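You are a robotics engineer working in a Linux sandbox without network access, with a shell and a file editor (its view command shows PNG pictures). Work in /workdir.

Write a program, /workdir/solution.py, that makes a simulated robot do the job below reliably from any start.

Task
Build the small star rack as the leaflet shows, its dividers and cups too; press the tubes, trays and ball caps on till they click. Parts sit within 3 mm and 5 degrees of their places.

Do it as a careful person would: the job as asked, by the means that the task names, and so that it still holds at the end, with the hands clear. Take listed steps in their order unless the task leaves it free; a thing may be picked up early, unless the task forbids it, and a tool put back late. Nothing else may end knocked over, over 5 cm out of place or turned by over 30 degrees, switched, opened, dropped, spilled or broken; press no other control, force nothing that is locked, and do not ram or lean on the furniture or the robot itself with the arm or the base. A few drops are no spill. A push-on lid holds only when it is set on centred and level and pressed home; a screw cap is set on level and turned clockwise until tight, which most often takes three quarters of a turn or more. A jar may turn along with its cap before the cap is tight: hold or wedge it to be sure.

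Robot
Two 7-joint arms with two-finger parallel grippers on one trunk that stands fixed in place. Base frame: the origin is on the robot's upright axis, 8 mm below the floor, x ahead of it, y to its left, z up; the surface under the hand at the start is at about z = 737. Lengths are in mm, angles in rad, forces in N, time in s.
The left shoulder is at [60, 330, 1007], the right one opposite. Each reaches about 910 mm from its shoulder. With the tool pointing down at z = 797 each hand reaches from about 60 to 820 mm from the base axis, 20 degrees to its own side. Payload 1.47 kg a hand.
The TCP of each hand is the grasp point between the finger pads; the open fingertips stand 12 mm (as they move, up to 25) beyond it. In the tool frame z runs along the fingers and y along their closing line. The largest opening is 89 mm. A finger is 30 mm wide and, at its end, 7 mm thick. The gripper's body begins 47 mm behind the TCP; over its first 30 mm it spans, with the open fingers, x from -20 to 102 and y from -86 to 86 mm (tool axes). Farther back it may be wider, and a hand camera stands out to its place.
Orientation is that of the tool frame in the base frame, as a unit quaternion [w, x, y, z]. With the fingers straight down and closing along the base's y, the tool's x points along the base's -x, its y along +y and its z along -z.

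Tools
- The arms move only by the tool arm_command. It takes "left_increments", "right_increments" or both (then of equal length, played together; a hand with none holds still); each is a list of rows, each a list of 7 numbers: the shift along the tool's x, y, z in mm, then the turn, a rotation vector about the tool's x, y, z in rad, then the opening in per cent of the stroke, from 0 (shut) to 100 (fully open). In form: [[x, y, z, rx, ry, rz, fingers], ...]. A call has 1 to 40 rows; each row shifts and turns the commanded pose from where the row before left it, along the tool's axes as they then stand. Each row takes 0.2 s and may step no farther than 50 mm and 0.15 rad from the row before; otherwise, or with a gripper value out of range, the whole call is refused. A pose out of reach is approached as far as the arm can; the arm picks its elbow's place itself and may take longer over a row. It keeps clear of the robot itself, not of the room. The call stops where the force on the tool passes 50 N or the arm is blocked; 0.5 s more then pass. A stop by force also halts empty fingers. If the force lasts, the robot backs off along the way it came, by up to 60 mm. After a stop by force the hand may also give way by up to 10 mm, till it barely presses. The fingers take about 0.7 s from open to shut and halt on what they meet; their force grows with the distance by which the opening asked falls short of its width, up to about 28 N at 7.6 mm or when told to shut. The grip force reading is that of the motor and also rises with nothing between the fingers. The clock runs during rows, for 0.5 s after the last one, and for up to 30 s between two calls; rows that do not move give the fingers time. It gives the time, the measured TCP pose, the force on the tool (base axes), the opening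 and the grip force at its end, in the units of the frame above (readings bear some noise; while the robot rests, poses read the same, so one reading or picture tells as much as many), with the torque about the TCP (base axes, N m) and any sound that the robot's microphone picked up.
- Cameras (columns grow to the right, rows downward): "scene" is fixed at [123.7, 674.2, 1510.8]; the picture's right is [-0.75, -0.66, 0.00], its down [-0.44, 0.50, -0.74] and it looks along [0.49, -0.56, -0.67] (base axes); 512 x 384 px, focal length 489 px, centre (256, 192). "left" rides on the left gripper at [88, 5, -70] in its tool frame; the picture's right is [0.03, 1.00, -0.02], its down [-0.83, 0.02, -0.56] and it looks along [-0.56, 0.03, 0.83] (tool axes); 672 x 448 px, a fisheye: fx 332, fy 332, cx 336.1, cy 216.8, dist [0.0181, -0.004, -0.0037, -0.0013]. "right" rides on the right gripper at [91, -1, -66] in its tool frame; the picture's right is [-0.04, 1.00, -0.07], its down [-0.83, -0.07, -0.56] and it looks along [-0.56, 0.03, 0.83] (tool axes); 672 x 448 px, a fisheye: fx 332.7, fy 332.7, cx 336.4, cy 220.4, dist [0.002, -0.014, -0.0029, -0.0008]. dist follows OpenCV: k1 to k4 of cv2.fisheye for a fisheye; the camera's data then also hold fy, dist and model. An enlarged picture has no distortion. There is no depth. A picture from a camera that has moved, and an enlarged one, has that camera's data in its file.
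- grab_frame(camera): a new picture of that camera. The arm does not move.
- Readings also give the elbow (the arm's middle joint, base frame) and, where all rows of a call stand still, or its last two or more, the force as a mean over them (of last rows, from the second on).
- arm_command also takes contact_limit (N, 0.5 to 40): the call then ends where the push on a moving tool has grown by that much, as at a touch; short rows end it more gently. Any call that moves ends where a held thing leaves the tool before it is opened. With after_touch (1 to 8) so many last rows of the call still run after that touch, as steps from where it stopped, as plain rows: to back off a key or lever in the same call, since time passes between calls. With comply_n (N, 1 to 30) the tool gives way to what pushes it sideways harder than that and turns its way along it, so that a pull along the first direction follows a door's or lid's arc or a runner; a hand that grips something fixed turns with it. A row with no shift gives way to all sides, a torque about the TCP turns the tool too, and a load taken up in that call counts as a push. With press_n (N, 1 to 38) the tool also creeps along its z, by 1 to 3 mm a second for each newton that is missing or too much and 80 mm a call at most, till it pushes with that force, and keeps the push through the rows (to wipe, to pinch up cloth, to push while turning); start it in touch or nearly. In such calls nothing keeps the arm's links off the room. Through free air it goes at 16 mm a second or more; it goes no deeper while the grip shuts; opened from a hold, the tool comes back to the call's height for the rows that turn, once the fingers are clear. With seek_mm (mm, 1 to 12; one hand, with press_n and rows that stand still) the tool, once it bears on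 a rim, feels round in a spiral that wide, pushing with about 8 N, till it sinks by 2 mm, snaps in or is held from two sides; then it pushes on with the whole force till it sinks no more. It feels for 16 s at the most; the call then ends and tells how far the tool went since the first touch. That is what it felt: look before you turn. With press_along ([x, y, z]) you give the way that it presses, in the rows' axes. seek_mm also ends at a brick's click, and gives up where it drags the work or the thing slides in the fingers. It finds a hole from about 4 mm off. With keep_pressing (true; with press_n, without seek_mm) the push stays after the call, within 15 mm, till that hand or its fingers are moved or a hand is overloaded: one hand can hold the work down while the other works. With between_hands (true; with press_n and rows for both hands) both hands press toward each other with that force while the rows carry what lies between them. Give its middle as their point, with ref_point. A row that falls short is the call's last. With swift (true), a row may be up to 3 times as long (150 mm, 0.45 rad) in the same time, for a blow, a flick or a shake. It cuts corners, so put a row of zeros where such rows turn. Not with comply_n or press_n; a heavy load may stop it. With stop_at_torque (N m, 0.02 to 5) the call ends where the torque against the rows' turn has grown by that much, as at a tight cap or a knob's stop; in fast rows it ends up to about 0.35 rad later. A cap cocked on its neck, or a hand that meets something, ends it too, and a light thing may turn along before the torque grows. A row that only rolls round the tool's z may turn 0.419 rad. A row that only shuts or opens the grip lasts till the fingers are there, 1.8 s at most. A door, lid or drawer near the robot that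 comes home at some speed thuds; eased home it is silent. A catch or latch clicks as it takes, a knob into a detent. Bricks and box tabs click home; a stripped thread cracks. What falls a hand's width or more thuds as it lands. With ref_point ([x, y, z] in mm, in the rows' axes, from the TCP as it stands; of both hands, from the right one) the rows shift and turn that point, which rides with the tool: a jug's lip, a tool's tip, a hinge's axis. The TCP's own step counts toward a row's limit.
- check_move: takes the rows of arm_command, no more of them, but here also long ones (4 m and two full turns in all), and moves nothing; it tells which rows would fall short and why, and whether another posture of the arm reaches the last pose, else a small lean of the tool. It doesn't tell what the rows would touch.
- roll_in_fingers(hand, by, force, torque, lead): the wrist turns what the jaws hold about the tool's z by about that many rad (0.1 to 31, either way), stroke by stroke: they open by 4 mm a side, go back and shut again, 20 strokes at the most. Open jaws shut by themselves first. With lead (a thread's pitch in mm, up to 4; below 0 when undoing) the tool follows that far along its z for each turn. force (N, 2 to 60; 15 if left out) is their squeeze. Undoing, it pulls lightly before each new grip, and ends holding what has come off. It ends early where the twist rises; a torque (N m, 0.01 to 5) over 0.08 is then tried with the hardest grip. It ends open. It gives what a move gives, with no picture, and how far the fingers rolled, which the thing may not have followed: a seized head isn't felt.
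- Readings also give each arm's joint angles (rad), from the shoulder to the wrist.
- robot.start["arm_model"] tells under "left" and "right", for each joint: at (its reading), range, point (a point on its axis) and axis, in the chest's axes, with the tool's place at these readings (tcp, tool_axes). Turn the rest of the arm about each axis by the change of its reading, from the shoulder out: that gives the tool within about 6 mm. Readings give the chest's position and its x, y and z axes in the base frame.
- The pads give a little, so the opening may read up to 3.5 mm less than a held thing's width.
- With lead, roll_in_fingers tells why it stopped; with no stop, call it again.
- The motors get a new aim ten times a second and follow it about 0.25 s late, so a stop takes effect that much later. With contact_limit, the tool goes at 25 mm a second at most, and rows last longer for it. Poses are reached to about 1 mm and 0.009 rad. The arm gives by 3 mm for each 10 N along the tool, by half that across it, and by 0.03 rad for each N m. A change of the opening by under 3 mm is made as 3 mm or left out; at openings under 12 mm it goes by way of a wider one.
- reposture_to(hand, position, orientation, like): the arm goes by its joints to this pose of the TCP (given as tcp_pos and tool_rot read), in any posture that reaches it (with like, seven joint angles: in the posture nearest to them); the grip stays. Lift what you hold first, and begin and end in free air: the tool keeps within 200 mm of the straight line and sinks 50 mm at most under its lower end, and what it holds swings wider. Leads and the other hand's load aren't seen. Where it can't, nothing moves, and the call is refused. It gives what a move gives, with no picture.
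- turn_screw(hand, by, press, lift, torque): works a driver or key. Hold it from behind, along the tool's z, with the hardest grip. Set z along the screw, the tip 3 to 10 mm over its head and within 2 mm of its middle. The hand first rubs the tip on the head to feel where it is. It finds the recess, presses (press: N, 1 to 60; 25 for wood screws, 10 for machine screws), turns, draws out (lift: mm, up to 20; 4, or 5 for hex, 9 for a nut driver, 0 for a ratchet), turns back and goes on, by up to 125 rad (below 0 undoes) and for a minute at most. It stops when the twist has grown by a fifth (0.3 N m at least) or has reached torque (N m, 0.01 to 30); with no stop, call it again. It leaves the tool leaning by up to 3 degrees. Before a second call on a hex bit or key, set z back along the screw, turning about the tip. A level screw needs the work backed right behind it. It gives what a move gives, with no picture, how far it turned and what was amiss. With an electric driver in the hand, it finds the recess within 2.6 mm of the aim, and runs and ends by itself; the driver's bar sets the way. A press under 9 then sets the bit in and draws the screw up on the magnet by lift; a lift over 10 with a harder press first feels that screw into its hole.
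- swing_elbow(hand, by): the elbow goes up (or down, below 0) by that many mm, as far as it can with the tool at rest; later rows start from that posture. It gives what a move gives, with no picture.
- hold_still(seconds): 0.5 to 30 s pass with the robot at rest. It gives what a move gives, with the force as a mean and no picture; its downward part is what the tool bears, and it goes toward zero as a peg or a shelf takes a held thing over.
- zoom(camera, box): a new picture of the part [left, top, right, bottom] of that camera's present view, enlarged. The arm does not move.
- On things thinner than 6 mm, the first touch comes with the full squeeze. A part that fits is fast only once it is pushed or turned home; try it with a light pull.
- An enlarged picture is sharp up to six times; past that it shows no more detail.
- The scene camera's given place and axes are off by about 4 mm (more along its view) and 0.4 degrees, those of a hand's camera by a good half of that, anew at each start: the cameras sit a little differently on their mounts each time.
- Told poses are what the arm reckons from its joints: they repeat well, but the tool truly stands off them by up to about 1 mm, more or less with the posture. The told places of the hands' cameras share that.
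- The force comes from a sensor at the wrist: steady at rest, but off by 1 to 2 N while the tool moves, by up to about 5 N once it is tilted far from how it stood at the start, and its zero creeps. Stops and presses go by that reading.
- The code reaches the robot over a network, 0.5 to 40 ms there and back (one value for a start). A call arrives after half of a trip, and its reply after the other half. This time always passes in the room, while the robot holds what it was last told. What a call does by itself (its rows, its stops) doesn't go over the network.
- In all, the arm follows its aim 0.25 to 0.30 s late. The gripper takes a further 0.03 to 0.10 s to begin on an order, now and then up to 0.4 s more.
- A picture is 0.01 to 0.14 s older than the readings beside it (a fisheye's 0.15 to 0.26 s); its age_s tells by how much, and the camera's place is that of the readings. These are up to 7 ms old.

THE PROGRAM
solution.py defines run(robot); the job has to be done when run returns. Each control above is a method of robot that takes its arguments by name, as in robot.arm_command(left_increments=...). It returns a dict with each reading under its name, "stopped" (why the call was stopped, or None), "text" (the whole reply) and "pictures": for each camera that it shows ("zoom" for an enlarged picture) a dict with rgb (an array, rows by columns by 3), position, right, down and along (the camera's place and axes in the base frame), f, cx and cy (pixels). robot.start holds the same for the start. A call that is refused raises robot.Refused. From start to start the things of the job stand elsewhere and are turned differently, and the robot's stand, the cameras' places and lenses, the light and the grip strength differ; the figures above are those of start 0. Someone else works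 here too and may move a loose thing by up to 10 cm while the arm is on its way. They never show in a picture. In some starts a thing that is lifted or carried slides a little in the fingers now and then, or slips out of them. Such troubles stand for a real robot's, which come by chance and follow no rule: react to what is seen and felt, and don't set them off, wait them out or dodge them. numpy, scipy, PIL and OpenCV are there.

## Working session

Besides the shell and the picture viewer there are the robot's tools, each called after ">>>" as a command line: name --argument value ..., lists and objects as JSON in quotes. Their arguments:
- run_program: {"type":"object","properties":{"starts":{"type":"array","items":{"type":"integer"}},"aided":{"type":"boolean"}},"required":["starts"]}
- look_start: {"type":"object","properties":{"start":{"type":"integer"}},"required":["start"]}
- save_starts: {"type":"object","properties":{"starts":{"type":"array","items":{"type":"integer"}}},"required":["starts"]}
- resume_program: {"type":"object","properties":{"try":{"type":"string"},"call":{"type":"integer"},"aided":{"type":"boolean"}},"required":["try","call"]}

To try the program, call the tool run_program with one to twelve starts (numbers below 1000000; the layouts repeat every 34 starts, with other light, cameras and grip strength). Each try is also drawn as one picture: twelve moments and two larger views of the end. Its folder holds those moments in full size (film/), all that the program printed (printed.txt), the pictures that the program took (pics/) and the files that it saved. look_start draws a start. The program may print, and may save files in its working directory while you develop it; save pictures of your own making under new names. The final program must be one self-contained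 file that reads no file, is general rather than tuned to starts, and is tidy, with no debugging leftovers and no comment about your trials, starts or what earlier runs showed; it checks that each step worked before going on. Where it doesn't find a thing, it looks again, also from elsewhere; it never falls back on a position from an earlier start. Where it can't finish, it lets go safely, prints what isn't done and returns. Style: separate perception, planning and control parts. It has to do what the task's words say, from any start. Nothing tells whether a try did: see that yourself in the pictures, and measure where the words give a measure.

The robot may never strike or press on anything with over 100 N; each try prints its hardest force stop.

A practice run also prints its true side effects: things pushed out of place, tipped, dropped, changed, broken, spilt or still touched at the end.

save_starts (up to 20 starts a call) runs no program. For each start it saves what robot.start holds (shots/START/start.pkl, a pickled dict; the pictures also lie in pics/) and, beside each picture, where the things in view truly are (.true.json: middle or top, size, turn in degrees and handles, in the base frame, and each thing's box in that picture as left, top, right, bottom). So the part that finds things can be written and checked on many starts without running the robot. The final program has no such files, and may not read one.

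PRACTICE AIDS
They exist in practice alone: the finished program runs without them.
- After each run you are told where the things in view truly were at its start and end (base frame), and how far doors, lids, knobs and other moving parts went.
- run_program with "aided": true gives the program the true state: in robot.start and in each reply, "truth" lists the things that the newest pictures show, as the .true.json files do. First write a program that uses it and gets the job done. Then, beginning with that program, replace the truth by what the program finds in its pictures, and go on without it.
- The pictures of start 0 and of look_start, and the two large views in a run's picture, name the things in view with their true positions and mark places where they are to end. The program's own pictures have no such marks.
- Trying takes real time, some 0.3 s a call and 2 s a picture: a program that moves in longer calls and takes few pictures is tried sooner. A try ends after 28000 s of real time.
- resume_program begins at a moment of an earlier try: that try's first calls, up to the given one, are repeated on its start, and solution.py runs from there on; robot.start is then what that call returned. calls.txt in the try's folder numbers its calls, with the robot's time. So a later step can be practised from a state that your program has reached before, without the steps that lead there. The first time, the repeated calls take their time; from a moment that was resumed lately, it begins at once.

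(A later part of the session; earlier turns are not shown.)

```bash
cd /workdir && sed -n 1,330p src/60_grasps.py
```

```text
# ======================================================================================
# PLANNING: grasps, places to put things, and poses to press and to look from
# ======================================================================================

class Grasp:
    """A pinch of a part: the tool's pose in the part's frame, the width between the pads, and where on them it sits."""

    def __init__(self, tool, width, pad, cost=0.0):
        self.tool, self.width, self.pad, self.cost = tool, width, pad, cost
        self.opening = width + (11.0 if width < 6 else 9.0)

    @property
    def by_the_tips(self):
        """Whether the part is so flat that the fingertips have to rest on the floor beside it."""
        return fingertip(self.width) - self.pad[2] < 3

    def fits(self, opening):
        """Whether shut fingers that stand this far apart may hold the part in this way."""
        return max(self.width - 4.6, 0.35 * self.width) < opening < self.width + 2.6


def pinch(point, width, yaw, tilt, pad=(0, 10), cost=0.0, twist=0):
    """The grasp of a point of a part by a point of the pads (along x, and back from the tips); angles in degrees.

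    With yaw 0 the fingers close along the part's y; a positive tilt about that line raises the camera."""
    axes = turn(Z * yaw * DEG) @ DOWN @ turn(Y * tilt * DEG) @ turn(Z * twist * DEG)
    pad = np.array((pad[0], 0, fingertip(width) - pad[1]))
    return Grasp(pose(point - axes @ pad, axes), width, pad, cost)


def nose(axes, opening):
    """The middle of the fingertips' lowest rounding, 4 mm in radius, in the frame of a tool with some axes."""
    return np.array((-11.9 * np.sign(round(axes[2, 0], 3)), 0, fingertip(opening) - 4))


def lean_cost(tilt):
    return 0.35 * (tilt / 30) ** 2


# A round part that lies is taken with a corner of the pads, by a tool that leans as far as it will over the seat.
GRASPS = {
    "tray": [pinch((88, 0, RIM - 12), 3, yaw, tilt, (0, 12), lean_cost(tilt))
             for yaw in (90, -90) for tilt in range(-30, 31, 10)],
    "divider": [pinch((0, y, 30), 3.1, 90, tilt, (0, depth), cost + lean_cost(tilt))
                for y, depth, cost in ((0, 15, 0), (0, 9, 0.6), (-30, 18, 2.5), (30, 18, 2.5)) for tilt in range(-45, 31, 15)],
    "tube": [pinch(Z * 58, 16, 0, tilt, (0, 11), lean_cost(tilt)) for tilt in range(-30, 31, 15)]
    + [pinch(Z * 50, 16, 0, tilt, (-10, 5.6), 1.5) for tilt in (-35, -45, -55)]
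    + [pinch(Z * 35, 16, 0, -90, (0, 6.5), 1.5)],
    "cap": [pinch(BALL, 21, 0, tilt, (0, depth), lean_cost(tilt)) for tilt, depth in ((-25, 11.5), (-12, 13), (0, 15), (20, 12))]
    + [pinch(BALL, 21, 0, tilt, (0, 9), 0.8 + lean_cost(tilt)) for tilt in (-36, -25, -12, 0, 20, 34)]
    + [pinch(BALL, 21, 0, tilt, (-8.5, 6.8), 0.8 + lean_cost(tilt + 42)) for tilt in (-26, -34, -42, -50, -58, -70, -110)]
    + [pinch(BALL, 21, 0, 56, (8.5, 6.8), 2.0)]
    + [pinch(BALL, 21, 0, tilt, (0, depth), cost) for tilt in (-83, 83) for depth, cost in ((8, 1.2), (3.8, 6.0))]
    + [pinch(Z * 14, 28, 0, -90, (x, 7.5), 3.0, twist) for x in (-7, 0, 7) for twist in (90, -90)],
    "cup": [pinch((18.1, 0, 34), 1.8, yaw, tilt, (0, 13), lean_cost(tilt)) for yaw in (90, -90) for tilt in range(-20, 21, 10)]
    + [pinch((3, 0, 30), 56, yaw, tilt, cost=1.2 + lean_cost(tilt)) for yaw in (0, 180) for tilt in (-45, -30, -15, 0, 20, 45)],
}


APPROACH = 35.0


def across_cap(angle):
    """The line from a cap's ball to the rim of its sleeve along which pads meet it at an angle (degrees)."""
    closing = turn(X * -angle * DEG) @ Y
    ends = np.array([BALL - BALL_RADIUS * closing, SLEEVE_RADIUS * Y * (angle < 90)])
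    return ends.mean(0), closing, (ends[1] - ends[0]) @ closing


# Where a part that lies awkwardly may be pinched to move it: a point, the closing line and the width.
ROUGH_LINES = {
    "tray": [((88, y, 38), X, 3) for y in (-34, 0, 34)] + [((x, 60, 38), Y, 3) for x in (-62, -20, 20, 62)],
    "divider": [((0, 42, 15), Z, SHOULDER), ((0, 0, 21.5), Z, DIVIDER_HEIGHT), ((0, 0, 33), X, 3.1), ((0, 46, 17), X, 3.1)],
    "tube": [((0, 0, z), Y, 16) for z in (10, 22, 35)] + [((0, 0, 35), Z, TUBE_LENGTH)],
    "cap": [(BALL, Y, 21)] + [across_cap(angle) for angle in (30, 50, 70, 90)],
    "cup": [((x, 0, z), Y, 56) for x in (-7, 7) for z in (13, 32)] + [((0, y, 13), X, 38) for y in (-14, 14)]
    + [((-3.6, y, 36), X, 45.3) for y in (-12, 12)] + [((0, y, 22.75), Z, 45.5) for y in (-20, 20)],
}


@functools.lru_cache(maxsize=None)
def rough_grasps(kind):
    """Pinches along a kind's rough lines from all sides from which both pads touch the part, and nothing else does."""
    grasps, shape = [], SHAPES[kind]
    for point, closing, width in ROUGH_LINES[kind]:
        tip, fingers = fingertip(width), finger_shape(width + 2).skin(3.0)
        pads = [grid(steps(12, 2), [side * width / 2], tip - np.arange(2, 36, 2)) for side in (-1, 1)]
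        places = [(0, 11, 3.0), (0, 6.5, 3.5), (-9, 6, 4.5), (9, 6, 4.5)]
        for way, angle, (x, depth, cost) in itertools.product((1, -1), range(0, 360, 15), places):
            axes, pad = swing(Y, way * closing) @ turn(Y * angle * DEG), np.array((x, 0, tip - depth))
            tool = pose(point - axes @ pad, axes)
            clear = shape.distance(apply(tool, fingers)).min() > 0
            if clear and all(shape.distance(apply(tool, face)).min() < 0.7 for face in pads):
                grasps.append(Grasp(tool, width, pad, cost))
    return grasps


def squared_up(kind, at):
    """A round part's pose turned about its own axis so that its y is level, or along the base's y if it stands."""
    if kind not in ROUND:
        return at
    level = np.cross(Z, at[:3, 2]) if tilt_of(at) > 0.1 else np.cross(at[:3, 2], X)
    return at @ level_pose(0, 0, 0, math.atan2(-level @ at[:3, 0], level @ at[:3, 1]))


def rate_grasps(arms, terrain, kind, poses, grasps=None):
    """The cost and the best tool pose of each grasp of a part at some poses: arms by poses by grasps."""
    grasps = grasps or GRASPS[kind]
    poses = np.array([squared_up(kind, at) for at in poses])
    tools = poses[:, None, None] @ SYMMETRIES[kind] @ np.array([grasp.tool for grasp in grasps])[:, None]
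    costs, openings = np.empty((len(arms), *tools.shape[:3])), np.array([grasp.opening for grasp in grasps])
    for (k, arm), opening in itertools.product(enumerate(arms), set(openings)):
        chosen = tools[:, openings == opening]
        rated = rate(arm, terrain, chosen.reshape(-1, 4, 4), opening, APPROACH)
        costs[k][:, openings == opening] = rated.reshape(chosen.shape[:3])
    best = np.take_along_axis(tools[None], costs.argmin(-1)[..., None, None, None], 3)[:, :, :, 0]
    return costs.min(-1) + [grasp.cost / 2 for grasp in grasps], best


def edge_grasps(terrain, at):
    """Pinches of a fallen divider by its edges, with fingertips that close on the level and reach as low as they can.

    Only the corners of the pads get low enough for a sure hold on one that lies flat."""
    grasps, across = [], at[:3, 2] * (1, 1, 0)
    for y, way, lean in itertools.product(np.r_[steps(8, 8), 37:59:7, -58:-36:7], (1, -1), range(-60, 61, 15)):
        span = SHOULDER if abs(y) > 20 else DIVIDER_HEIGHT
        axes = turn(Z * math.atan2(-way * across[0], way * across[1])) @ DOWN @ turn(Y * lean * DEG)
        middle, width = apply(at, (0, y, span / 2)), span * length(across)
        tool = pose(middle + 4 * Z, axes) @ pose(-nose(axes, width))
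        depth = min(-terrain.rise(apply(tool, finger_points(round(width + 9))), 2) - 0.8, 7)
        if depth > span / 2 * abs(at[2, 2]) - 0.3 and abs(at[2, 0]) > 0.7:
            tool = shifted(tool, -Z * depth)
            cost = 4 + abs(abs(y) - 45) / 20 + 2 * lean_cost(lean) + 6 * max(np.sign(y) * at[:3, 1] @ axes[:, 2], 0)
            cost += 10 * (lean % 60 == 0) * (depth < 3)
            grasps.append(Grasp(inverse(at) @ tool, width, apply(inverse(tool), middle), cost))
    return grasps


def usual_grasps(arms, terrain, part):
    return GRASPS[part.kind]


def open_grasps(arms, terrain, part):
    """All grasps, rough ones too, that are open for a part as it lies; the easiest come first."""
    grasps = GRASPS[part.kind] + rough_grasps(part.kind) + (edge_grasps(terrain, part.at) if part.kind == "divider" else [])
    costs = rate_grasps(arms, terrain, part.kind, [part.at], grasps)[0].min((0, 1))
    return [grasps[k] for k in np.argsort(costs) if costs[k] < HARDEST - 1]


def takeovers(giver, taker, kind, given):
    """Ways to take a part from a hand that has it in a given grasp: the grasp, its pose from that hand, and the room left."""
    hand = hand_shape(given.opening, giver.mount)
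    for grasp in GRASPS[kind]:
        fingers, body = hand_points(taker, round(grasp.opening))
        for offset in inverse(given.tool) @ SYMMETRIES[kind] @ grasp.tool:
            if hand.distance(apply(offset, fingers)).min() > 3 and (room := hand.distance(apply(offset, body)).min()) > 15:
                yield grasp, offset, room


def giving_grasps(arms, terrain, part):
    """The easiest open grasps that leave the other hand a choice of ways to take the part over."""
    def leaves_choice(grasp):
        ways = (offset for _, offset, room in takeovers(*arms, part.kind, grasp) if offset[2, 2] > -0.9 and room > 19)
        return len(list(itertools.islice(ways, 3))) == 3

    return list(itertools.islice(filter(leaves_choice, open_grasps(arms, terrain, part)), 6))


def find_blocker(arms, scene, part):
    """A small loose part that has to go for a hand to get at another one, or None."""
    near = [other for other in scene.loose
            if other is not part and other.kind in (*ROUND, "cup") and length(other.middle - part.middle) < 170]
    near.sort(key=lambda other: length(other.middle - part.middle))
    for count, other in enumerate(near[:4], 1):
        if open_grasps(arms, Terrain(scene.board, [kept for kept in scene.others(part) if kept not in near[:count]]), part):
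            return other
    return None


class Load:
    """A part in a hand; held is its pose in the tool frame, origin where it was taken from."""

    def __init__(self, part, grasp, held, origin):
        self.part, self.grasp, self.held, self.origin, self.balked = part, grasp, held, origin, False

    def lodge(self, opening):
        """Takes a cap that has slid back off the pads to stand at the fingertips, as it will come out there."""
        self.held = pose(Z * (fingertip(opening) + 2), DOWN)

    def as_grasp(self):
        return Grasp(inverse(self.held), self.grasp.width, self.grasp.pad)


class Pick:
    """How to take a part so that the same hand can bring it to a goal."""

    def __init__(self, arm, grasp, tool, cost):
        self.arm, self.grasp, self.tool, self.cost = arm, grasp, tool, cost


HARDEST = 16.0


def plan_pick(arms, terrain, part, goal, grasps):
    """The best Pick with one of some grasps, or None; the terrain is without the part, and there may be no goal."""
    if not grasps:
        return None
    costs, tools = rate_grasps(arms, terrain, part.kind, [part.at] + [goal] * (goal is not None), grasps)
    totals = costs.sum(1) + [[0.0 if arm.busy else 0.3] for arm in arms]
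    k, g = np.unravel_index(totals.argmin(), totals.shape)
    return Pick(arms[k], grasps[g], tools[k, 0, g], totals[k, g]) if totals[k, g] < HARDEST else None


def plan_put(arm, terrain, goal):
    """The tool pose that brings an arm's load to a goal, or nearly down to it, or None."""
    load = arm.load
    for short in (0, 3, 7):
        costs, tools = rate_grasps([arm], terrain, load.part.kind, [shifted(goal, Z * short)], [load.as_grasp()])
        if costs.min() < 2 * HARDEST:
            return shifted(tools[0, 0, 0], -Z * short)
    return None


def tool_for(arm, goal):
    """The tool pose nearest to the present one that puts an arm's load at a goal."""
    load = arm.load
    return nearest_like(load.part.kind, goal, arm.aim @ load.held) @ inverse(load.held)


def transfer_costs(arms, scene, parts, goals):
    """The cost of bringing each of some like parts to each goal with one hand."""
    ends = rate_grasps(arms, Terrain(scene.board, scene.built), parts[0].kind, goals)[0]
    starts = [rate_grasps(arms, Terrain(scene.board, scene.others(part)), part.kind, [part.at])[0] for part in parts]
    return np.array([(start + ends).min((0, 2)) for start in starts])


def choose_pair(arms, scene, parts, goals, laters):
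    """Which part to bring to which goal next, as two indices; the rest should stay easy too, also in later terrains."""
    costs = np.minimum(transfer_costs(arms, scene, parts, goals), HARDEST)
    for later in laters:
        reach = rate_grasps(arms, later, parts[0].kind, [part.at for part in parts])[0].min((0, 2))
        costs -= 0.7 * np.minimum(reach, HARDEST)[:, None]
    return min(zip(*linear_sum_assignment(costs)), key=lambda pair: costs[pair])


FOOTPRINT = {"tray": 116, "divider": 60, "tube": 36, "cap": 16, "cup": 38}


def edge_risk(board, points):
    """By how many mm points are so near to the table's front edge that a round part might roll off from there."""
    return np.maximum(25 - apply(inverse(board), points)[..., 0], 0)


def plan_retreat(arm, terrain, board):
    """Where a hand can bring a round load, low as it is, to be away from the table's edge; None if it is best to stay."""
    moves = grid(np.arange(0, 260, 30), steps(270, 30), [0])
    tools = np.array([shifted(arm.aim, move) for move in moves])
    costs = edge_risk(board, tools[:, :3, 3]) + 0.15 * length(moves) + 30 * moves.any(1)
    body = hand_shape(arm.opening, arm.mount).skin(16.0)
    hemmed = terrain.rise(apply_each(tools, body), 24) > -24
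    hemmed |= np.abs(apply(inverse(board), tools[:, :3, 3])[:, 1]) > BOARD_HALF[1]
    costs += np.where(moves.any(1), 8 * rate(arm, terrain, tools, arm.opening) + 300 * hemmed, 0)
    return tools[costs.argmin()] if moves[costs.argmin()].any() else None


def free_spots(terrain, board, kind):
    """Spots on the bare board, well apart, in batches; roomy ones between the two arms come first."""
    radius = FOOTPRINT[kind]
    spots = apply(board, grid(*[steps(half - radius - 8, 10) for half in BOARD_HALF], [0]))
    spots = spots[terrain.heights(spots, radius + 4) < terrain.top + 1]
    cost = length(spots[:, :2] - (400, 0)) + 2 * (kind in ROUND) * edge_risk(board, spots)
    for margin, height, penalty in ((12, 1, 900), (32, 1, 90), (56, 20, 90), (96, 100, 90)):
        cost += penalty * (terrain.heights(spots, radius + margin) > terrain.top + height)
    chosen = []
    for spot in spots[np.argsort(cost)]:
        if not chosen or length(spot - chosen).min() > 70:
            chosen.append(spot)
    return [chosen[first:first + 7] for first in range(0, min(len(chosen), 28), 7)]


# A cap that stands on its ball can't be laid flat with one grasp; let go aslant, it rolls over by itself.
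ASLANT = [(pose(Z * BALL_RADIUS, turn(Y * tilt * DEG)) @ pose(-BALL), 360) for tilt in (120, 135)]


def resting_poses(kind, spot):
    """Ways to put a part down at a spot."""
    return [level_pose(*spot, yaw) @ rest for rest, period in RESTS[kind] + ASLANT * (kind == "cap")
            for yaw in np.arange(0, max(360 if kind == "cup" else period, 1), 30) * DEG]


def plan_stopover(arms, now, later, board, part, first_leg, goal, also=()):
    """Where to put a part down so that it can be taken from there to a goal, or None.

    now and later are the terrains of the two legs; first_leg rates resting poses; also holds more such poses.
    If no rest will do for the goal, the part comes as near to upright as it can, and is turned by a quarter."""
    kind, both = part.kind, Terrain(board, [])
    both.fine = np.maximum(now.fine, later.fine)
    for spots in free_spots(both, board, kind) or [[]] * len(also):
        rests = [rest for spot in spots for rest in resting_poses(kind, spot)] + list(also)
        costs = rate_grasps(arms, later, kind, [goal] + rests)[0]
        second = (costs[:, :1] + costs[:, 1:]).min((0, 2))
        awkward = np.array([tilt_of(rest) / 3 + 0.5 * abs(rest[2, 1]) for rest in rests])
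        turned = np.cross(part.at[:3, 2], [rest[:3, 2] for rest in rests])[:, 2]
        totals = first_leg(rests) + np.where(second < HARDEST, second + awkward, HARDEST + 20 * awkward - 4 * turned)
        if np.isfinite(totals.min()):
            return rests[totals.argmin()]
    return None


def plan_relay(arms, scene, part, goal, later=None):
    """Where to put a loose part down first, as it can't go to its goal from where it is, or later won't be able to."""
    kind, now = part.kind, Terrain(scene.board, scene.others(part))
    grasps = open_grasps(arms, now, part)
    if not grasps:
        return None
    starts = rate_grasps(arms, now, kind, [part.at], grasps)[0]
    in_the_open = resting_poses(kind, scene.board[:3, 3])[::3]
    ends = rate_grasps(arms, Terrain(scene.board, []), kind, in_the_open, grasps)[0]
    best = np.unique(np.argsort((starts + ends).min(0))[:, :8 if kind in ROUND else 25])

    def first_leg(rests):
        totals = (starts[..., best] + rate_grasps(arms, now, kind, rests, [grasps[k] for k in best])[0]).min((0, 2))
        return np.where(totals < HARDEST, totals, np.inf)

    return plan_stopover(arms, now, later or now, scene.board, part, first_leg, goal)


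def plan_unload(arms, arm, scene, goal):
    """Where an arm can put its load down for another try; if need be so that it tips over as it is let go."""
    now, load = Terrain(scene.board, scene.parts), arm.load
```

```bash
cd /workdir && sed -n 331,560p src/60_grasps.py; cat src/80_job.py
```

```text
    kind = load.part.kind

    def first_leg(rests):
        return rate_grasps([arm], now, kind, rests, [load.as_grasp()])[0][0, :, 0]

    back = [load.origin] if tilt_of(load.origin) < 0.1 else []
    rest = plan_stopover(arms, now, now, scene.board, load.part, first_leg, goal, back)
    if rest is None:
        lowest = max(apply(load.held, HULLS[kind])[:, 2].max(), fingertip(arm.opening) + 1)
        rests = [pose(spot + Z * lowest) @ spin @ pose(axes=DOWN) @ load.held
                 for spot in itertools.chain(*free_spots(now, scene.board, kind)) for spin in spins(6)]
        if rests and np.isfinite((costs := first_leg(rests)).min()):
            rest = rests[costs.argmin()]
    return rest


def stays_in_reach(arms, part, goal, later):
    """Whether a part can still be taken, for a goal or a stopover, when the terrain has become a later one."""
    costs = rate_grasps(arms, later, part.kind, [part.at, goal])[0]
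    return costs.sum(1).min() < HARDEST / 2 or (part.kind in ROUND and costs[:, 0].min() < 2.5)


def outside_rack(sites, points, beyond=(8, 8)):
    """How far the nearest of some points is from the outline of a rack at each site."""
    local = (points[None, :, :2] - sites[:, None, :2, 3]) @ sites[:, :2, :2]
    return length(np.maximum(np.abs(local) - POSTS[0] - beyond, 0)).min(1)


def rate_sites(arms, board, sites):
    """A cost for the rack at each site: it has to stand flat on the board, and should be in easy reach to the top."""
    feet = apply_each(sites, np.c_[POSTS, np.zeros(4)])
    stretch = np.min([length(feet[..., :2] - arm.chain.shoulder[:2]) for arm in arms], 0)
    cost = np.sum((np.maximum(stretch - 570, 0) / 70) ** 2, 1)
    cost[(np.abs(apply(inverse(board), feet)[..., :2]) > BOARD_HALF - 9).any((1, 2))] = np.inf
    for open_ in open_batches(cost):
        cost[open_[outside_rack(sites[open_], apply(board, STANDS.skin(8.0))) < 2]] = np.inf
    return cost


def choose_site(arms, scene, base):
    """The base tray's place: between the arms, and with room round it. It may stay where it is."""
    board = scene.board
    places = grid(steps(105, 7.5), steps(200, 20), [0], np.arange(0, 180, 15) * DEG)
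    sites = np.array([base.at] + [board @ level_pose(*place) for place in places])
    cost = rate_sites(arms, board, sites) + 1.5 * sites[:, 0, 0] ** 2 + (sites[:, 1, 3] / 80) ** 2
    cost[1:] += 1.5
    dividers = []
    for part in scene.others(base):
        open_ = np.flatnonzero(np.isfinite(cost))
        gap = outside_rack(sites[open_], apply(part.at, HULLS[part.kind][::1 + len(HULLS[part.kind]) // 300]))
        cost[open_] += np.where(gap < 8, {"cap": 2.0, "cup": 8.0, "tube": 8.0, "divider": 30.0, "tray": np.inf}[part.kind], 0)
        cost[open_] += np.clip(1 - gap / {"cap": 110, "cup": 90, "tube": 50, "tray": 30, "divider": 25}[part.kind], 0, 1)
        if part.kind == "divider":
            dividers.append(outside_rack(sites, part.middle[None]))
    for gap in np.sort(dividers, 0)[2:]:
        cost += 3 * np.clip(1 - gap / 85, 0, 1)
    if not np.isfinite(cost.min()):
        raise Trouble("there is no room for the rack on the board")
    return sites[cost.argmin()]


def many_tools(leans, spin_count):
    """Axes of tools that lean by some angles (degrees) toward eight sides, with so many spins each."""
    ways = [turn(Z * side * math.pi / 4) @ turn(Y * lean * DEG) @ -Z for lean in leans for side in range(8 if lean else 1)]
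    return np.array([pose(axes=tool_axes(way, 2 * math.pi * k / spin_count)) for way in ways for k in range(spin_count)])


def touching_tools(tilts):
    """Poses, with some tilts (degrees) toward all sides, at which the shut fingertips touch the origin from above."""
    leans = [DOWN @ turn(Y * tilt * DEG) for tilt in tilts]
    return np.array([spin @ pose(4 * Z, axes) @ pose(-nose(axes, 0)) for spin in spins(24) for axes in leans])


MEETING_TOOLS, STAND_OFF = many_tools((30, 45, 60, 75), 12), 70.0
SHOVING_OPENING, RUN_UP = 50, 10.0
LOOKING_TOOLS = many_tools((0, 13, 26, 40, 55), 12)
PRESSING_TOOLS, DRAGGING_TOOLS = touching_tools((0, -12, -22, -32, 15, 28)), touching_tools((0, -15, -30, 15, 30, 45, 58))


def rate_in_air(arm, terrain, tools):
    """A cost for holding a hand at each pose in mid-air, and for coming there along the fingers."""
    cost = np.where(tools[:, 2, 2] > 0.05, np.inf, 0)
    cost[terrain.rise_in_transit(apply_each(tools, hand_shape(SHOULDER, arm.mount).skin(25.0)), 48) > 0] = np.inf
    for failed in arm.failures:
        cost += 4 * (np.sum(tools[:, :3, :3] * failed[:3, :3], (1, 2)) > 2.85)
    for back in (0, STAND_OFF):
        open_ = np.flatnonzero(np.isfinite(cost))
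        if len(open_):
            strain, links, _ = arm.chain.strain(tools[open_] @ pose(-Z * back))
            cost[open_] += np.where(terrain.rise(links, ARM_RADIUS + 28) + ARM_RADIUS + 28 > 0, np.inf, strain / 2)
    return cost


def plan_hand_over(giver, taker, terrain, goal):
    """The giver's pose, and the Pick by which the other hand takes its load for a goal; each comes from its own side."""
    load, side = giver.load, np.sign(giver.chain.shoulder[1])
    kind = load.part.kind
    tools = MEETING_TOOLS[side * MEETING_TOOLS[:, 1, 2] < -0.3]
    spots = grid((380, 470, 560), (-170, 0, 170), terrain.top + np.array((170, 280, 390)))
    tools = np.concatenate([shifted(tools, spot) for spot in spots])
    costs = rate_in_air(giver, terrain, tools) + (tools[:, 2, 3] - terrain.top) / 200
    tools, costs = tools[np.argsort(costs)[:500]], np.sort(costs)[:500]
    best = (None, Pick(taker, None, None, np.inf))
    ends = dict(zip(GRASPS[kind], rate_grasps([taker], terrain, kind, [goal])[0][0, 0]))
    for grasp, offset, room in takeovers(giver, taker, kind, load.as_grasp()):
        if ends[grasp] < HARDEST:
            apart = side * ((tools @ offset)[:, 1, 2] - tools[:, 1, 2])
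            totals = costs + ends[grasp] + rate_in_air(taker, terrain, tools @ offset) + 60 / room + 5 * (1.5 - apart)
            k = totals.argmin()
            if totals[k] < best[1].cost:
                best = (tools[k], Pick(taker, grasp, tools[k] @ offset, totals[k]))
    if best[0] is None:
        raise Trouble(f"the {load.part} can't be handed over")
    return best


def best_tool(arms, terrain, tools, costs, opening, lift=0.0):
    """The arm and the tool pose with the least cost, counting the given costs of the poses (arms by poses)."""
    totals = np.array([costs[k] + rate(arm, terrain, tools[k], opening, lift) + 0.4 * (not arm.busy)
                       for k, arm in enumerate(arms)])
    k, n = np.unravel_index(totals.argmin(), totals.shape)
    if totals[k, n] > 2 * HARDEST:
        raise Trouble("no arm can get there")
    return arms[k], tools[k][n]


def plan_press(arms, terrain, spot):
    """The arm, and the pose at which its shut fingertips just touch a spot from above."""
    tools = shifted(PRESSING_TOOLS, spot)
    slant = tools[:, 2, 0]
    costs = (np.abs(slant) > 0.01) * 0.6 + (slant / 0.35) ** 2
    arm, tool = best_tool(arms, terrain, [shifted(tools, 5 * Z)] * len(arms), [costs] * len(arms), 0, 20)
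    return arm, shifted(tool, -5 * Z)


def plan_drag(arms, scene, part):
    """The arm, the pose at which its shut fingertips touch a part's top, and a move that gives the part more room; or None."""
    terrain, alone = Terrain(scene.board, scene.others(part)), Terrain(scene.board, [part])
    hull = apply(part.at, HULLS[part.kind])
    hull -= 3 * unit((hull - part.middle) * (1, 1, 0))
    moves = np.arange(0, 45 if part.kind in ROUND else 170, 8)[:, None] * spins(24)[:, None, :3, 0]
    free = terrain.rise(hull + moves[:, :, None], 1) < max(terrain.rise(hull, 1), 0) + 1.5
    free &= on_bare_table(apply(inverse(scene.board), part.middle + moves) - 60 * X * (moves[..., :1] < 0))
    room = sum(terrain.heights(part.middle + moves, reach) < part.middle[2] + height
               for reach in range(20, 125, 8) for height in (22, 55))
    gain = np.where(np.minimum.accumulate(free, 1), room - room[0, 0] - length(moves) / 60, 0)
    spots = np.array([apply(part.at, PROBES[part.kind].mean(0) + y * Y) for y in (0, 22, -22, 44, -44)])
    spots[:, 2] = alone.heights(spots, 6)
    spots = spots[spots[:, 2] > terrain.heights(spots, 1) + 1]
    if not len(spots):
        return None
    tools = np.concatenate([shifted(DRAGGING_TOOLS, spot) for spot in spots])
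    costs = 3 * tools[:, 2, 0] ** 2 + np.repeat(length(spots - part.middle) / 25, len(DRAGGING_TOOLS))
    for move in moves[gain > 0.5][np.argsort(-gain[gain > 0.5])][:18:3]:
        totals = [costs + np.max([rate(arm, terrain, shifted(tools, share * move), 0, 20) for share in (0, 0.5, 1)], 0)
                  for arm in arms]
        k, n = np.unravel_index(np.argmin(totals), np.shape(totals))
        if totals[k][n] < HARDEST:
            return arms[k], tools[n], move
    return None


def plan_shove(arms, scene, part):
    """The arm, a pose just short of the base tray's wall, and a push that slides the rack away from a part; or None."""
    around, behind = Terrain(scene.board, scene.parts), Terrain(scene.board, scene.loose)
    best_gain, best = 1.0, None
    for side, wall in zip(spins(4), np.tile(POSTS[0] + 1.5, 2)):
        frame = level_pose(*scene.rack[:3, 3], yaw_of(scene.rack)) @ side
        tools = [pose(axes=spin @ DOWN @ turn(Y * tilt * DEG)) for spin in spins(2)[:, :3, :3] for tilt in range(-60, 61, 6)]
        noses = [max(apply(tool, finger_points(SHOVING_OPENING)), key=lambda point: point[0]) * (1, 0, 1) for tool in tools]
        tools = frame @ [shifted(tool, (-wall - RUN_UP, 0, 38) - nose_) for tool, nose_ in zip(tools, noses) if tool[0, 2] > 0.3]
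        for skew in (0, 10, -10):
            moves = np.outer(np.arange(0, 200, 10), turn(Z * skew * DEG) @ frame[:3, 0])
            sites = np.array([shifted(scene.rack, move) for move in moves])
            cost = rate_sites(arms, scene.board, sites)
            for other in scene.loose:
                gap = outside_rack(sites, apply(other.at, HULLS[other.kind]) if other is not part else part.middle[None])
                cost[gap < min(gap[0] - 3, 6)] = np.inf
            room = np.minimum(outside_rack(sites, part.middle[None]), 110)
            worst = np.maximum.accumulate(np.r_[0, 0, 0, cost[3:]])
            gain = (room - room[0]) / 10 - 0.3 * worst - length(moves) / 100 - abs(skew) / 10
            move = moves[gain.argmax()]
            for arm in arms * bool(gain.max() > best_gain):
                costs = np.max([rate(arm, behind if share else around, shifted(tools, share * move), SHOVING_OPENING, 70)
                                for share in np.linspace(0, 1, 5)], 0)
                if gain.max() - 0.3 * costs.min() > best_gain and costs.min() < HARDEST:
                    best_gain, best = gain.max() - 0.3 * costs.min(), (arm, tools[costs.argmin()], move)
    return best


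def hidden_share(spot, way, parts):
    """How much of the ground round a spot some parts hide from a camera that looks along a way."""
    blockers = Shape()
    for part in parts:
        blockers.add_solids(part.shape, part.at)
    return blockers.hides(spot + grid(steps(24, 12), steps(24, 12), [0]), spot - 300 * way).mean()


def plan_look(arms, terrain, target, distance, way=-Z, spin=None):
    """The arm and the pose from which its camera sees a target from a distance, as nearly along a way as can be."""
    tools, costs = [], []
    for arm in arms:
        sights = LOOKING_TOOLS[:, :3, :3] @ arm.mount[:3, :3] @ unit((0, -0.14, 1))
        cost = (np.arccos(np.clip(sights @ unit(way), -1, 1)) / 0.25) ** 2
        if spin is not None:
            cost += np.array([wrap(spin_of(tool) - spin) / 0.7 for tool in LOOKING_TOOLS]) ** 2
        near = np.argsort(cost)[:90]
        eyes = target - distance * sights[near]
        tools.append(shifted(LOOKING_TOOLS[near], eyes - LOOKING_TOOLS[near, :3, :3] @ arm.mount[:3, 3]))
        body = hand_shape(STROKE, arm.mount).skin(16.0)
        if arm.load:
            body = np.vstack([body, apply(arm.load.held, HULLS[arm.load.part.kind])])
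        blocked = terrain.rise_in_transit(apply_each(tools[-1], body), 12) > 0
        costs.append(np.where(blocked, np.inf, cost[near] + 5.0 * bool(arm.load)))
    return best_tool(arms, terrain, tools, costs, STROKE)


# ======================================================================================
# THE JOB
# ======================================================================================

SPARE_TRIES = 12


class Job:
    def __init__(self, robot):
        self.scene = Scene()
        self.hands, self.site = Hands(robot, self.scene), None

    def open_seats(self, step):
        taken = [part.seat[:3, 3] for part in self.scene.built if step.takes(part)]
        return [seat for seat in step.seats if all(length(seat[:3, 3] - place) > 10 for place in taken)]

    def done(self, step):
        return not self.open_seats(step) and all(part.home for part in self.scene.built if step.takes(part))

    def steps_for(self, part):
        """The steps still to be done that take such a part."""
        return [step for step in LEAFLET if step.takes(part) and not self.done(step)]

    def is_due(self, part):
        """Whether a part may go on the rack now."""
        return bool(self.scene.built) and next(step for step in LEAFLET if not self.done(step)).takes(part)

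    def goal_for(self, part):
        """The next place in the rack that takes such a part."""
        return (self.scene.rack if self.scene.built else self.site) @ self.open_seats(self.steps_for(part)[0])[0]

    def candidates(self, step):
        """The loose parts that a step may take next, first those that have fallen on the rack; missing ones are looked for."""
        scene, hands = self.scene, self.hands
        hands.search(scene.missing, 3)
        hands.search(lambda: [] if any(map(step.takes, scene.loose)) else [(step.colour, step.kind)])
        parts = list(filter(step.takes, scene.loose))
        if not parts:
            raise Trouble(f"no {step.colour} {step.kind} is to be found")
        return [part for part in parts if scene.bears(part)] or [part for part in parts if not part.waits] or parts

    def relay(self, part, later=None):
        """Moves a loose part to a spot from where it can go to the rack, also in a later terrain; tells whether it could."""
        hands = self.hands
        rest = plan_relay(hands.arms, self.scene, part, self.goal_for(part), later)
        arm = hands.pick_up(part, rest, open_grasps) if rest is not None or later is None else None
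        if arm:
            self.put_aside(arm, rest)
        return bool(arm)

    def put_aside(self, arm, rest=None):
        """Puts a load down at a resting pose, or wherever there is room."""
        hands = self.hands
        if rest is None or plan_put(arm, hands.terrain(), rest) is None:
            rest = plan_unload(hands.arms, arm, self.scene, self.goal_for(arm.load.part))
        if rest is None:
            raise NoRoom(f"there is no room to put the {arm.load.part} down")
        hands.set_down(arm, rest)

    def make_room(self, part):
        """Frees a part that no hand can get at: takes a neighbour away, slides the rack away, or drags the part itself.

        While there are others of its kind, and it is not on the rack, it just waits till the board is emptier."""
        scene, hands = self.scene, self.hands
        on_rack = scene.bears(part)
        if not on_rack and any(other is not part and other.sort == part.sort and not other.waits for other in scene.loose):
            part.waits = True
            raise Trouble(f"the {part} is hard to get at")
        blocker = find_blocker(hands.arms, scene, part)
        if blocker and self.relay(blocker, hands.terrain(blocker).fenced(part.middle, 70)):
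            return
        if not (scene.built and not on_rack and hands.shove_rack(part)) and not hands.drag(part):
            hands.lose(part)
            raise Trouble(f"no hand can get at the {part}")

    def fetch(self, part, goal):
        """Takes a part for a goal, by way of the other hand or of stopovers if need be, and gives the arm that holds it."""
        hands = self.hands
        for _ in range(6):
            if tilt_of(part.at) > 0.5 and not part.examined:
                hands.examine(hands.view_of(part.middle, 210), part)
            arm = hands.pick_up(part, goal)
            if arm is None and part.kind == "divider":
                giver = hands.pick_up(part, None, giving_grasps)
                arm = giver and hands.hand_over(giver, goal)
            if arm:
                return arm
            if not self.relay(part):
                self.make_room(part)
        raise Trouble(f"the {part} can't be brought to its place")

    def terrain_before(self, step, rack):
        """The terrain as it will be when the last part of a step is fetched."""
        steps_done = LEAFLET[:LEAFLET.index(step) + 1]
        built = [Part(done.colour, done.kind, rack @ seat) for done in steps_done[:-1] for seat in done.seats]
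        later = [part for part in self.scene.loose
                 if not step.takes(part) and any(other.takes(part) for other in LEAFLET[len(steps_done):])]
        return Terrain(self.scene.board, built + later)

    def clear_round(self, rack, base):
        """Moves away the parts that are in the way of the rack, or that it would shut in as it grows."""
        for part in self.scene.loose:
            gap = outside_rack(rack[None], apply(part.at, HULLS[part.kind]))[0]
            if part is not base and part in self.scene.parts and gap < (8 if part.kind == "divider" and base else 130):
                step = self.steps_for(part)[0]
                later = self.terrain_before(step, rack)
                if gap < 8 or not any(stays_in_reach(self.hands.arms, part, rack @ seat, later) for seat in step.seats):
                    try:
                        self.relay(part, later)
                    except Trouble as trouble:
                        self.recover(trouble)

    def lay_base(self, step):
        """Puts the base tray where the rack can be built."""
        hands, base = self.hands, self.candidates(step)[0]
        site = self.site = choose_site(hands.arms, self.scene, base)
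        if gap_between(site, base.at)[0] > 0:
            self.clear_round(site, base)
            arm = self.fetch(base, site)
            hands.set_down(arm, site)
            hands.examine(arm, base)
        base.seat, base.home = pose(), True

    def bring_part(self, step):
        """Brings a loose part to an open seat of a step, unless one has fallen into such a seat, and gives it."""
        scene, hands = self.scene, self.hands
        if step.kind == "tube" and len(self.open_seats(step)) == len(step.seats):
            self.clear_round(scene.rack, None)
        parts, seats = self.candidates(step), self.open_seats(step)
        for part, seat in itertools.product(parts, seats):
            if offset_between(part.kind, scene.rack @ seat, part.at) < SEATED:
                part.at, part.seat = scene.rack @ seat, seat
                return part
        laters = [self.terrain_before(later, scene.rack) for later in self.steps_for(parts[0])[1:]]
        i, j = choose_pair(hands.arms, scene, parts, [scene.rack @ seat for seat in seats], laters)
        hands.seat(self.fetch(parts[i], scene.rack @ seats[j]), seats[j])
        return parts[i]

    def add_part(self, step):
        """Builds one more part of a step in: the one that is half done or in a hand, or else a loose one."""
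        scene, hands = self.scene, self.hands
        holder = next((arm for arm in hands.arms if arm.load), None)
        if holder:
            seat = min(self.open_seats(step), key=lambda seat: plan_put(holder, hands.terrain(), scene.rack @ seat) is None)
            hands.seat(holder, seat)
            return
        part = next((part for part in scene.built if not part.home), None) or self.bring_part(step)
        if not part.home:
            hands.finish(part)

    def recover(self, trouble):
        """Gets the hands clear after a trouble, and empty too, unless it is only the rack that has moved."""
        hands = self.hands
        if isinstance(trouble, Slipped):
            self.scene.expect(trouble.part, trouble.where)
        for arm in hands.arms:
            if arm.busy:
                hands.lift_clear(arm)
        for arm in hands.arms:
            if arm.load and not (isinstance(trouble, (RackMoved, NoRoom)) and self.is_due(arm.load.part)):
                self.put_aside(arm)

    def persist(self, action, done):
        """Repeats an action till done() holds, and recovers from a few troubles on the way."""
        trouble, spare = None, SPARE_TRIES
        while trouble or not done():
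            try:
                if trouble:
                    self.recover(trouble)
                    trouble = None
                else:
                    action()
            except Trouble as new:
                trouble, spare = new, spare - 1
                if spare < 0:
                    raise
                print(f"Trying again: {new}.")

    def build(self):
        self.persist(self.hands.survey, lambda: self.scene.parts)
        for step in LEAFLET:
            action = self.lay_base if step is LEAFLET[0] else self.add_part
            self.persist(functools.partial(action, step), functools.partial(self.done, step))

    def leave(self):
        """Puts down whatever is still held, and takes both hands away."""
        hands = self.hands
        for arm in sorted(hands.arms, key=lambda arm: not arm.busy):
            for action in (hands.abandon_load, hands.rest, hands.lift_clear, hands.rest):
                try:
                    action(arm)
                except Trouble as trouble:
                    print(f"While leaving: {trouble}.")


def run(robot):
    job = Job(robot)
    try:
        job.build()
    except Trouble as trouble:
        print(f"Stopped: {trouble}.")
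    finally:
        job.leave()
    undone = [f"{number} ({step.colour} {step.kind})" for number, step in enumerate(LEAFLET, 1) if not job.done(step)]
    print("Steps not done: " + ", ".join(undone) if undone else "The rack is built.")
```

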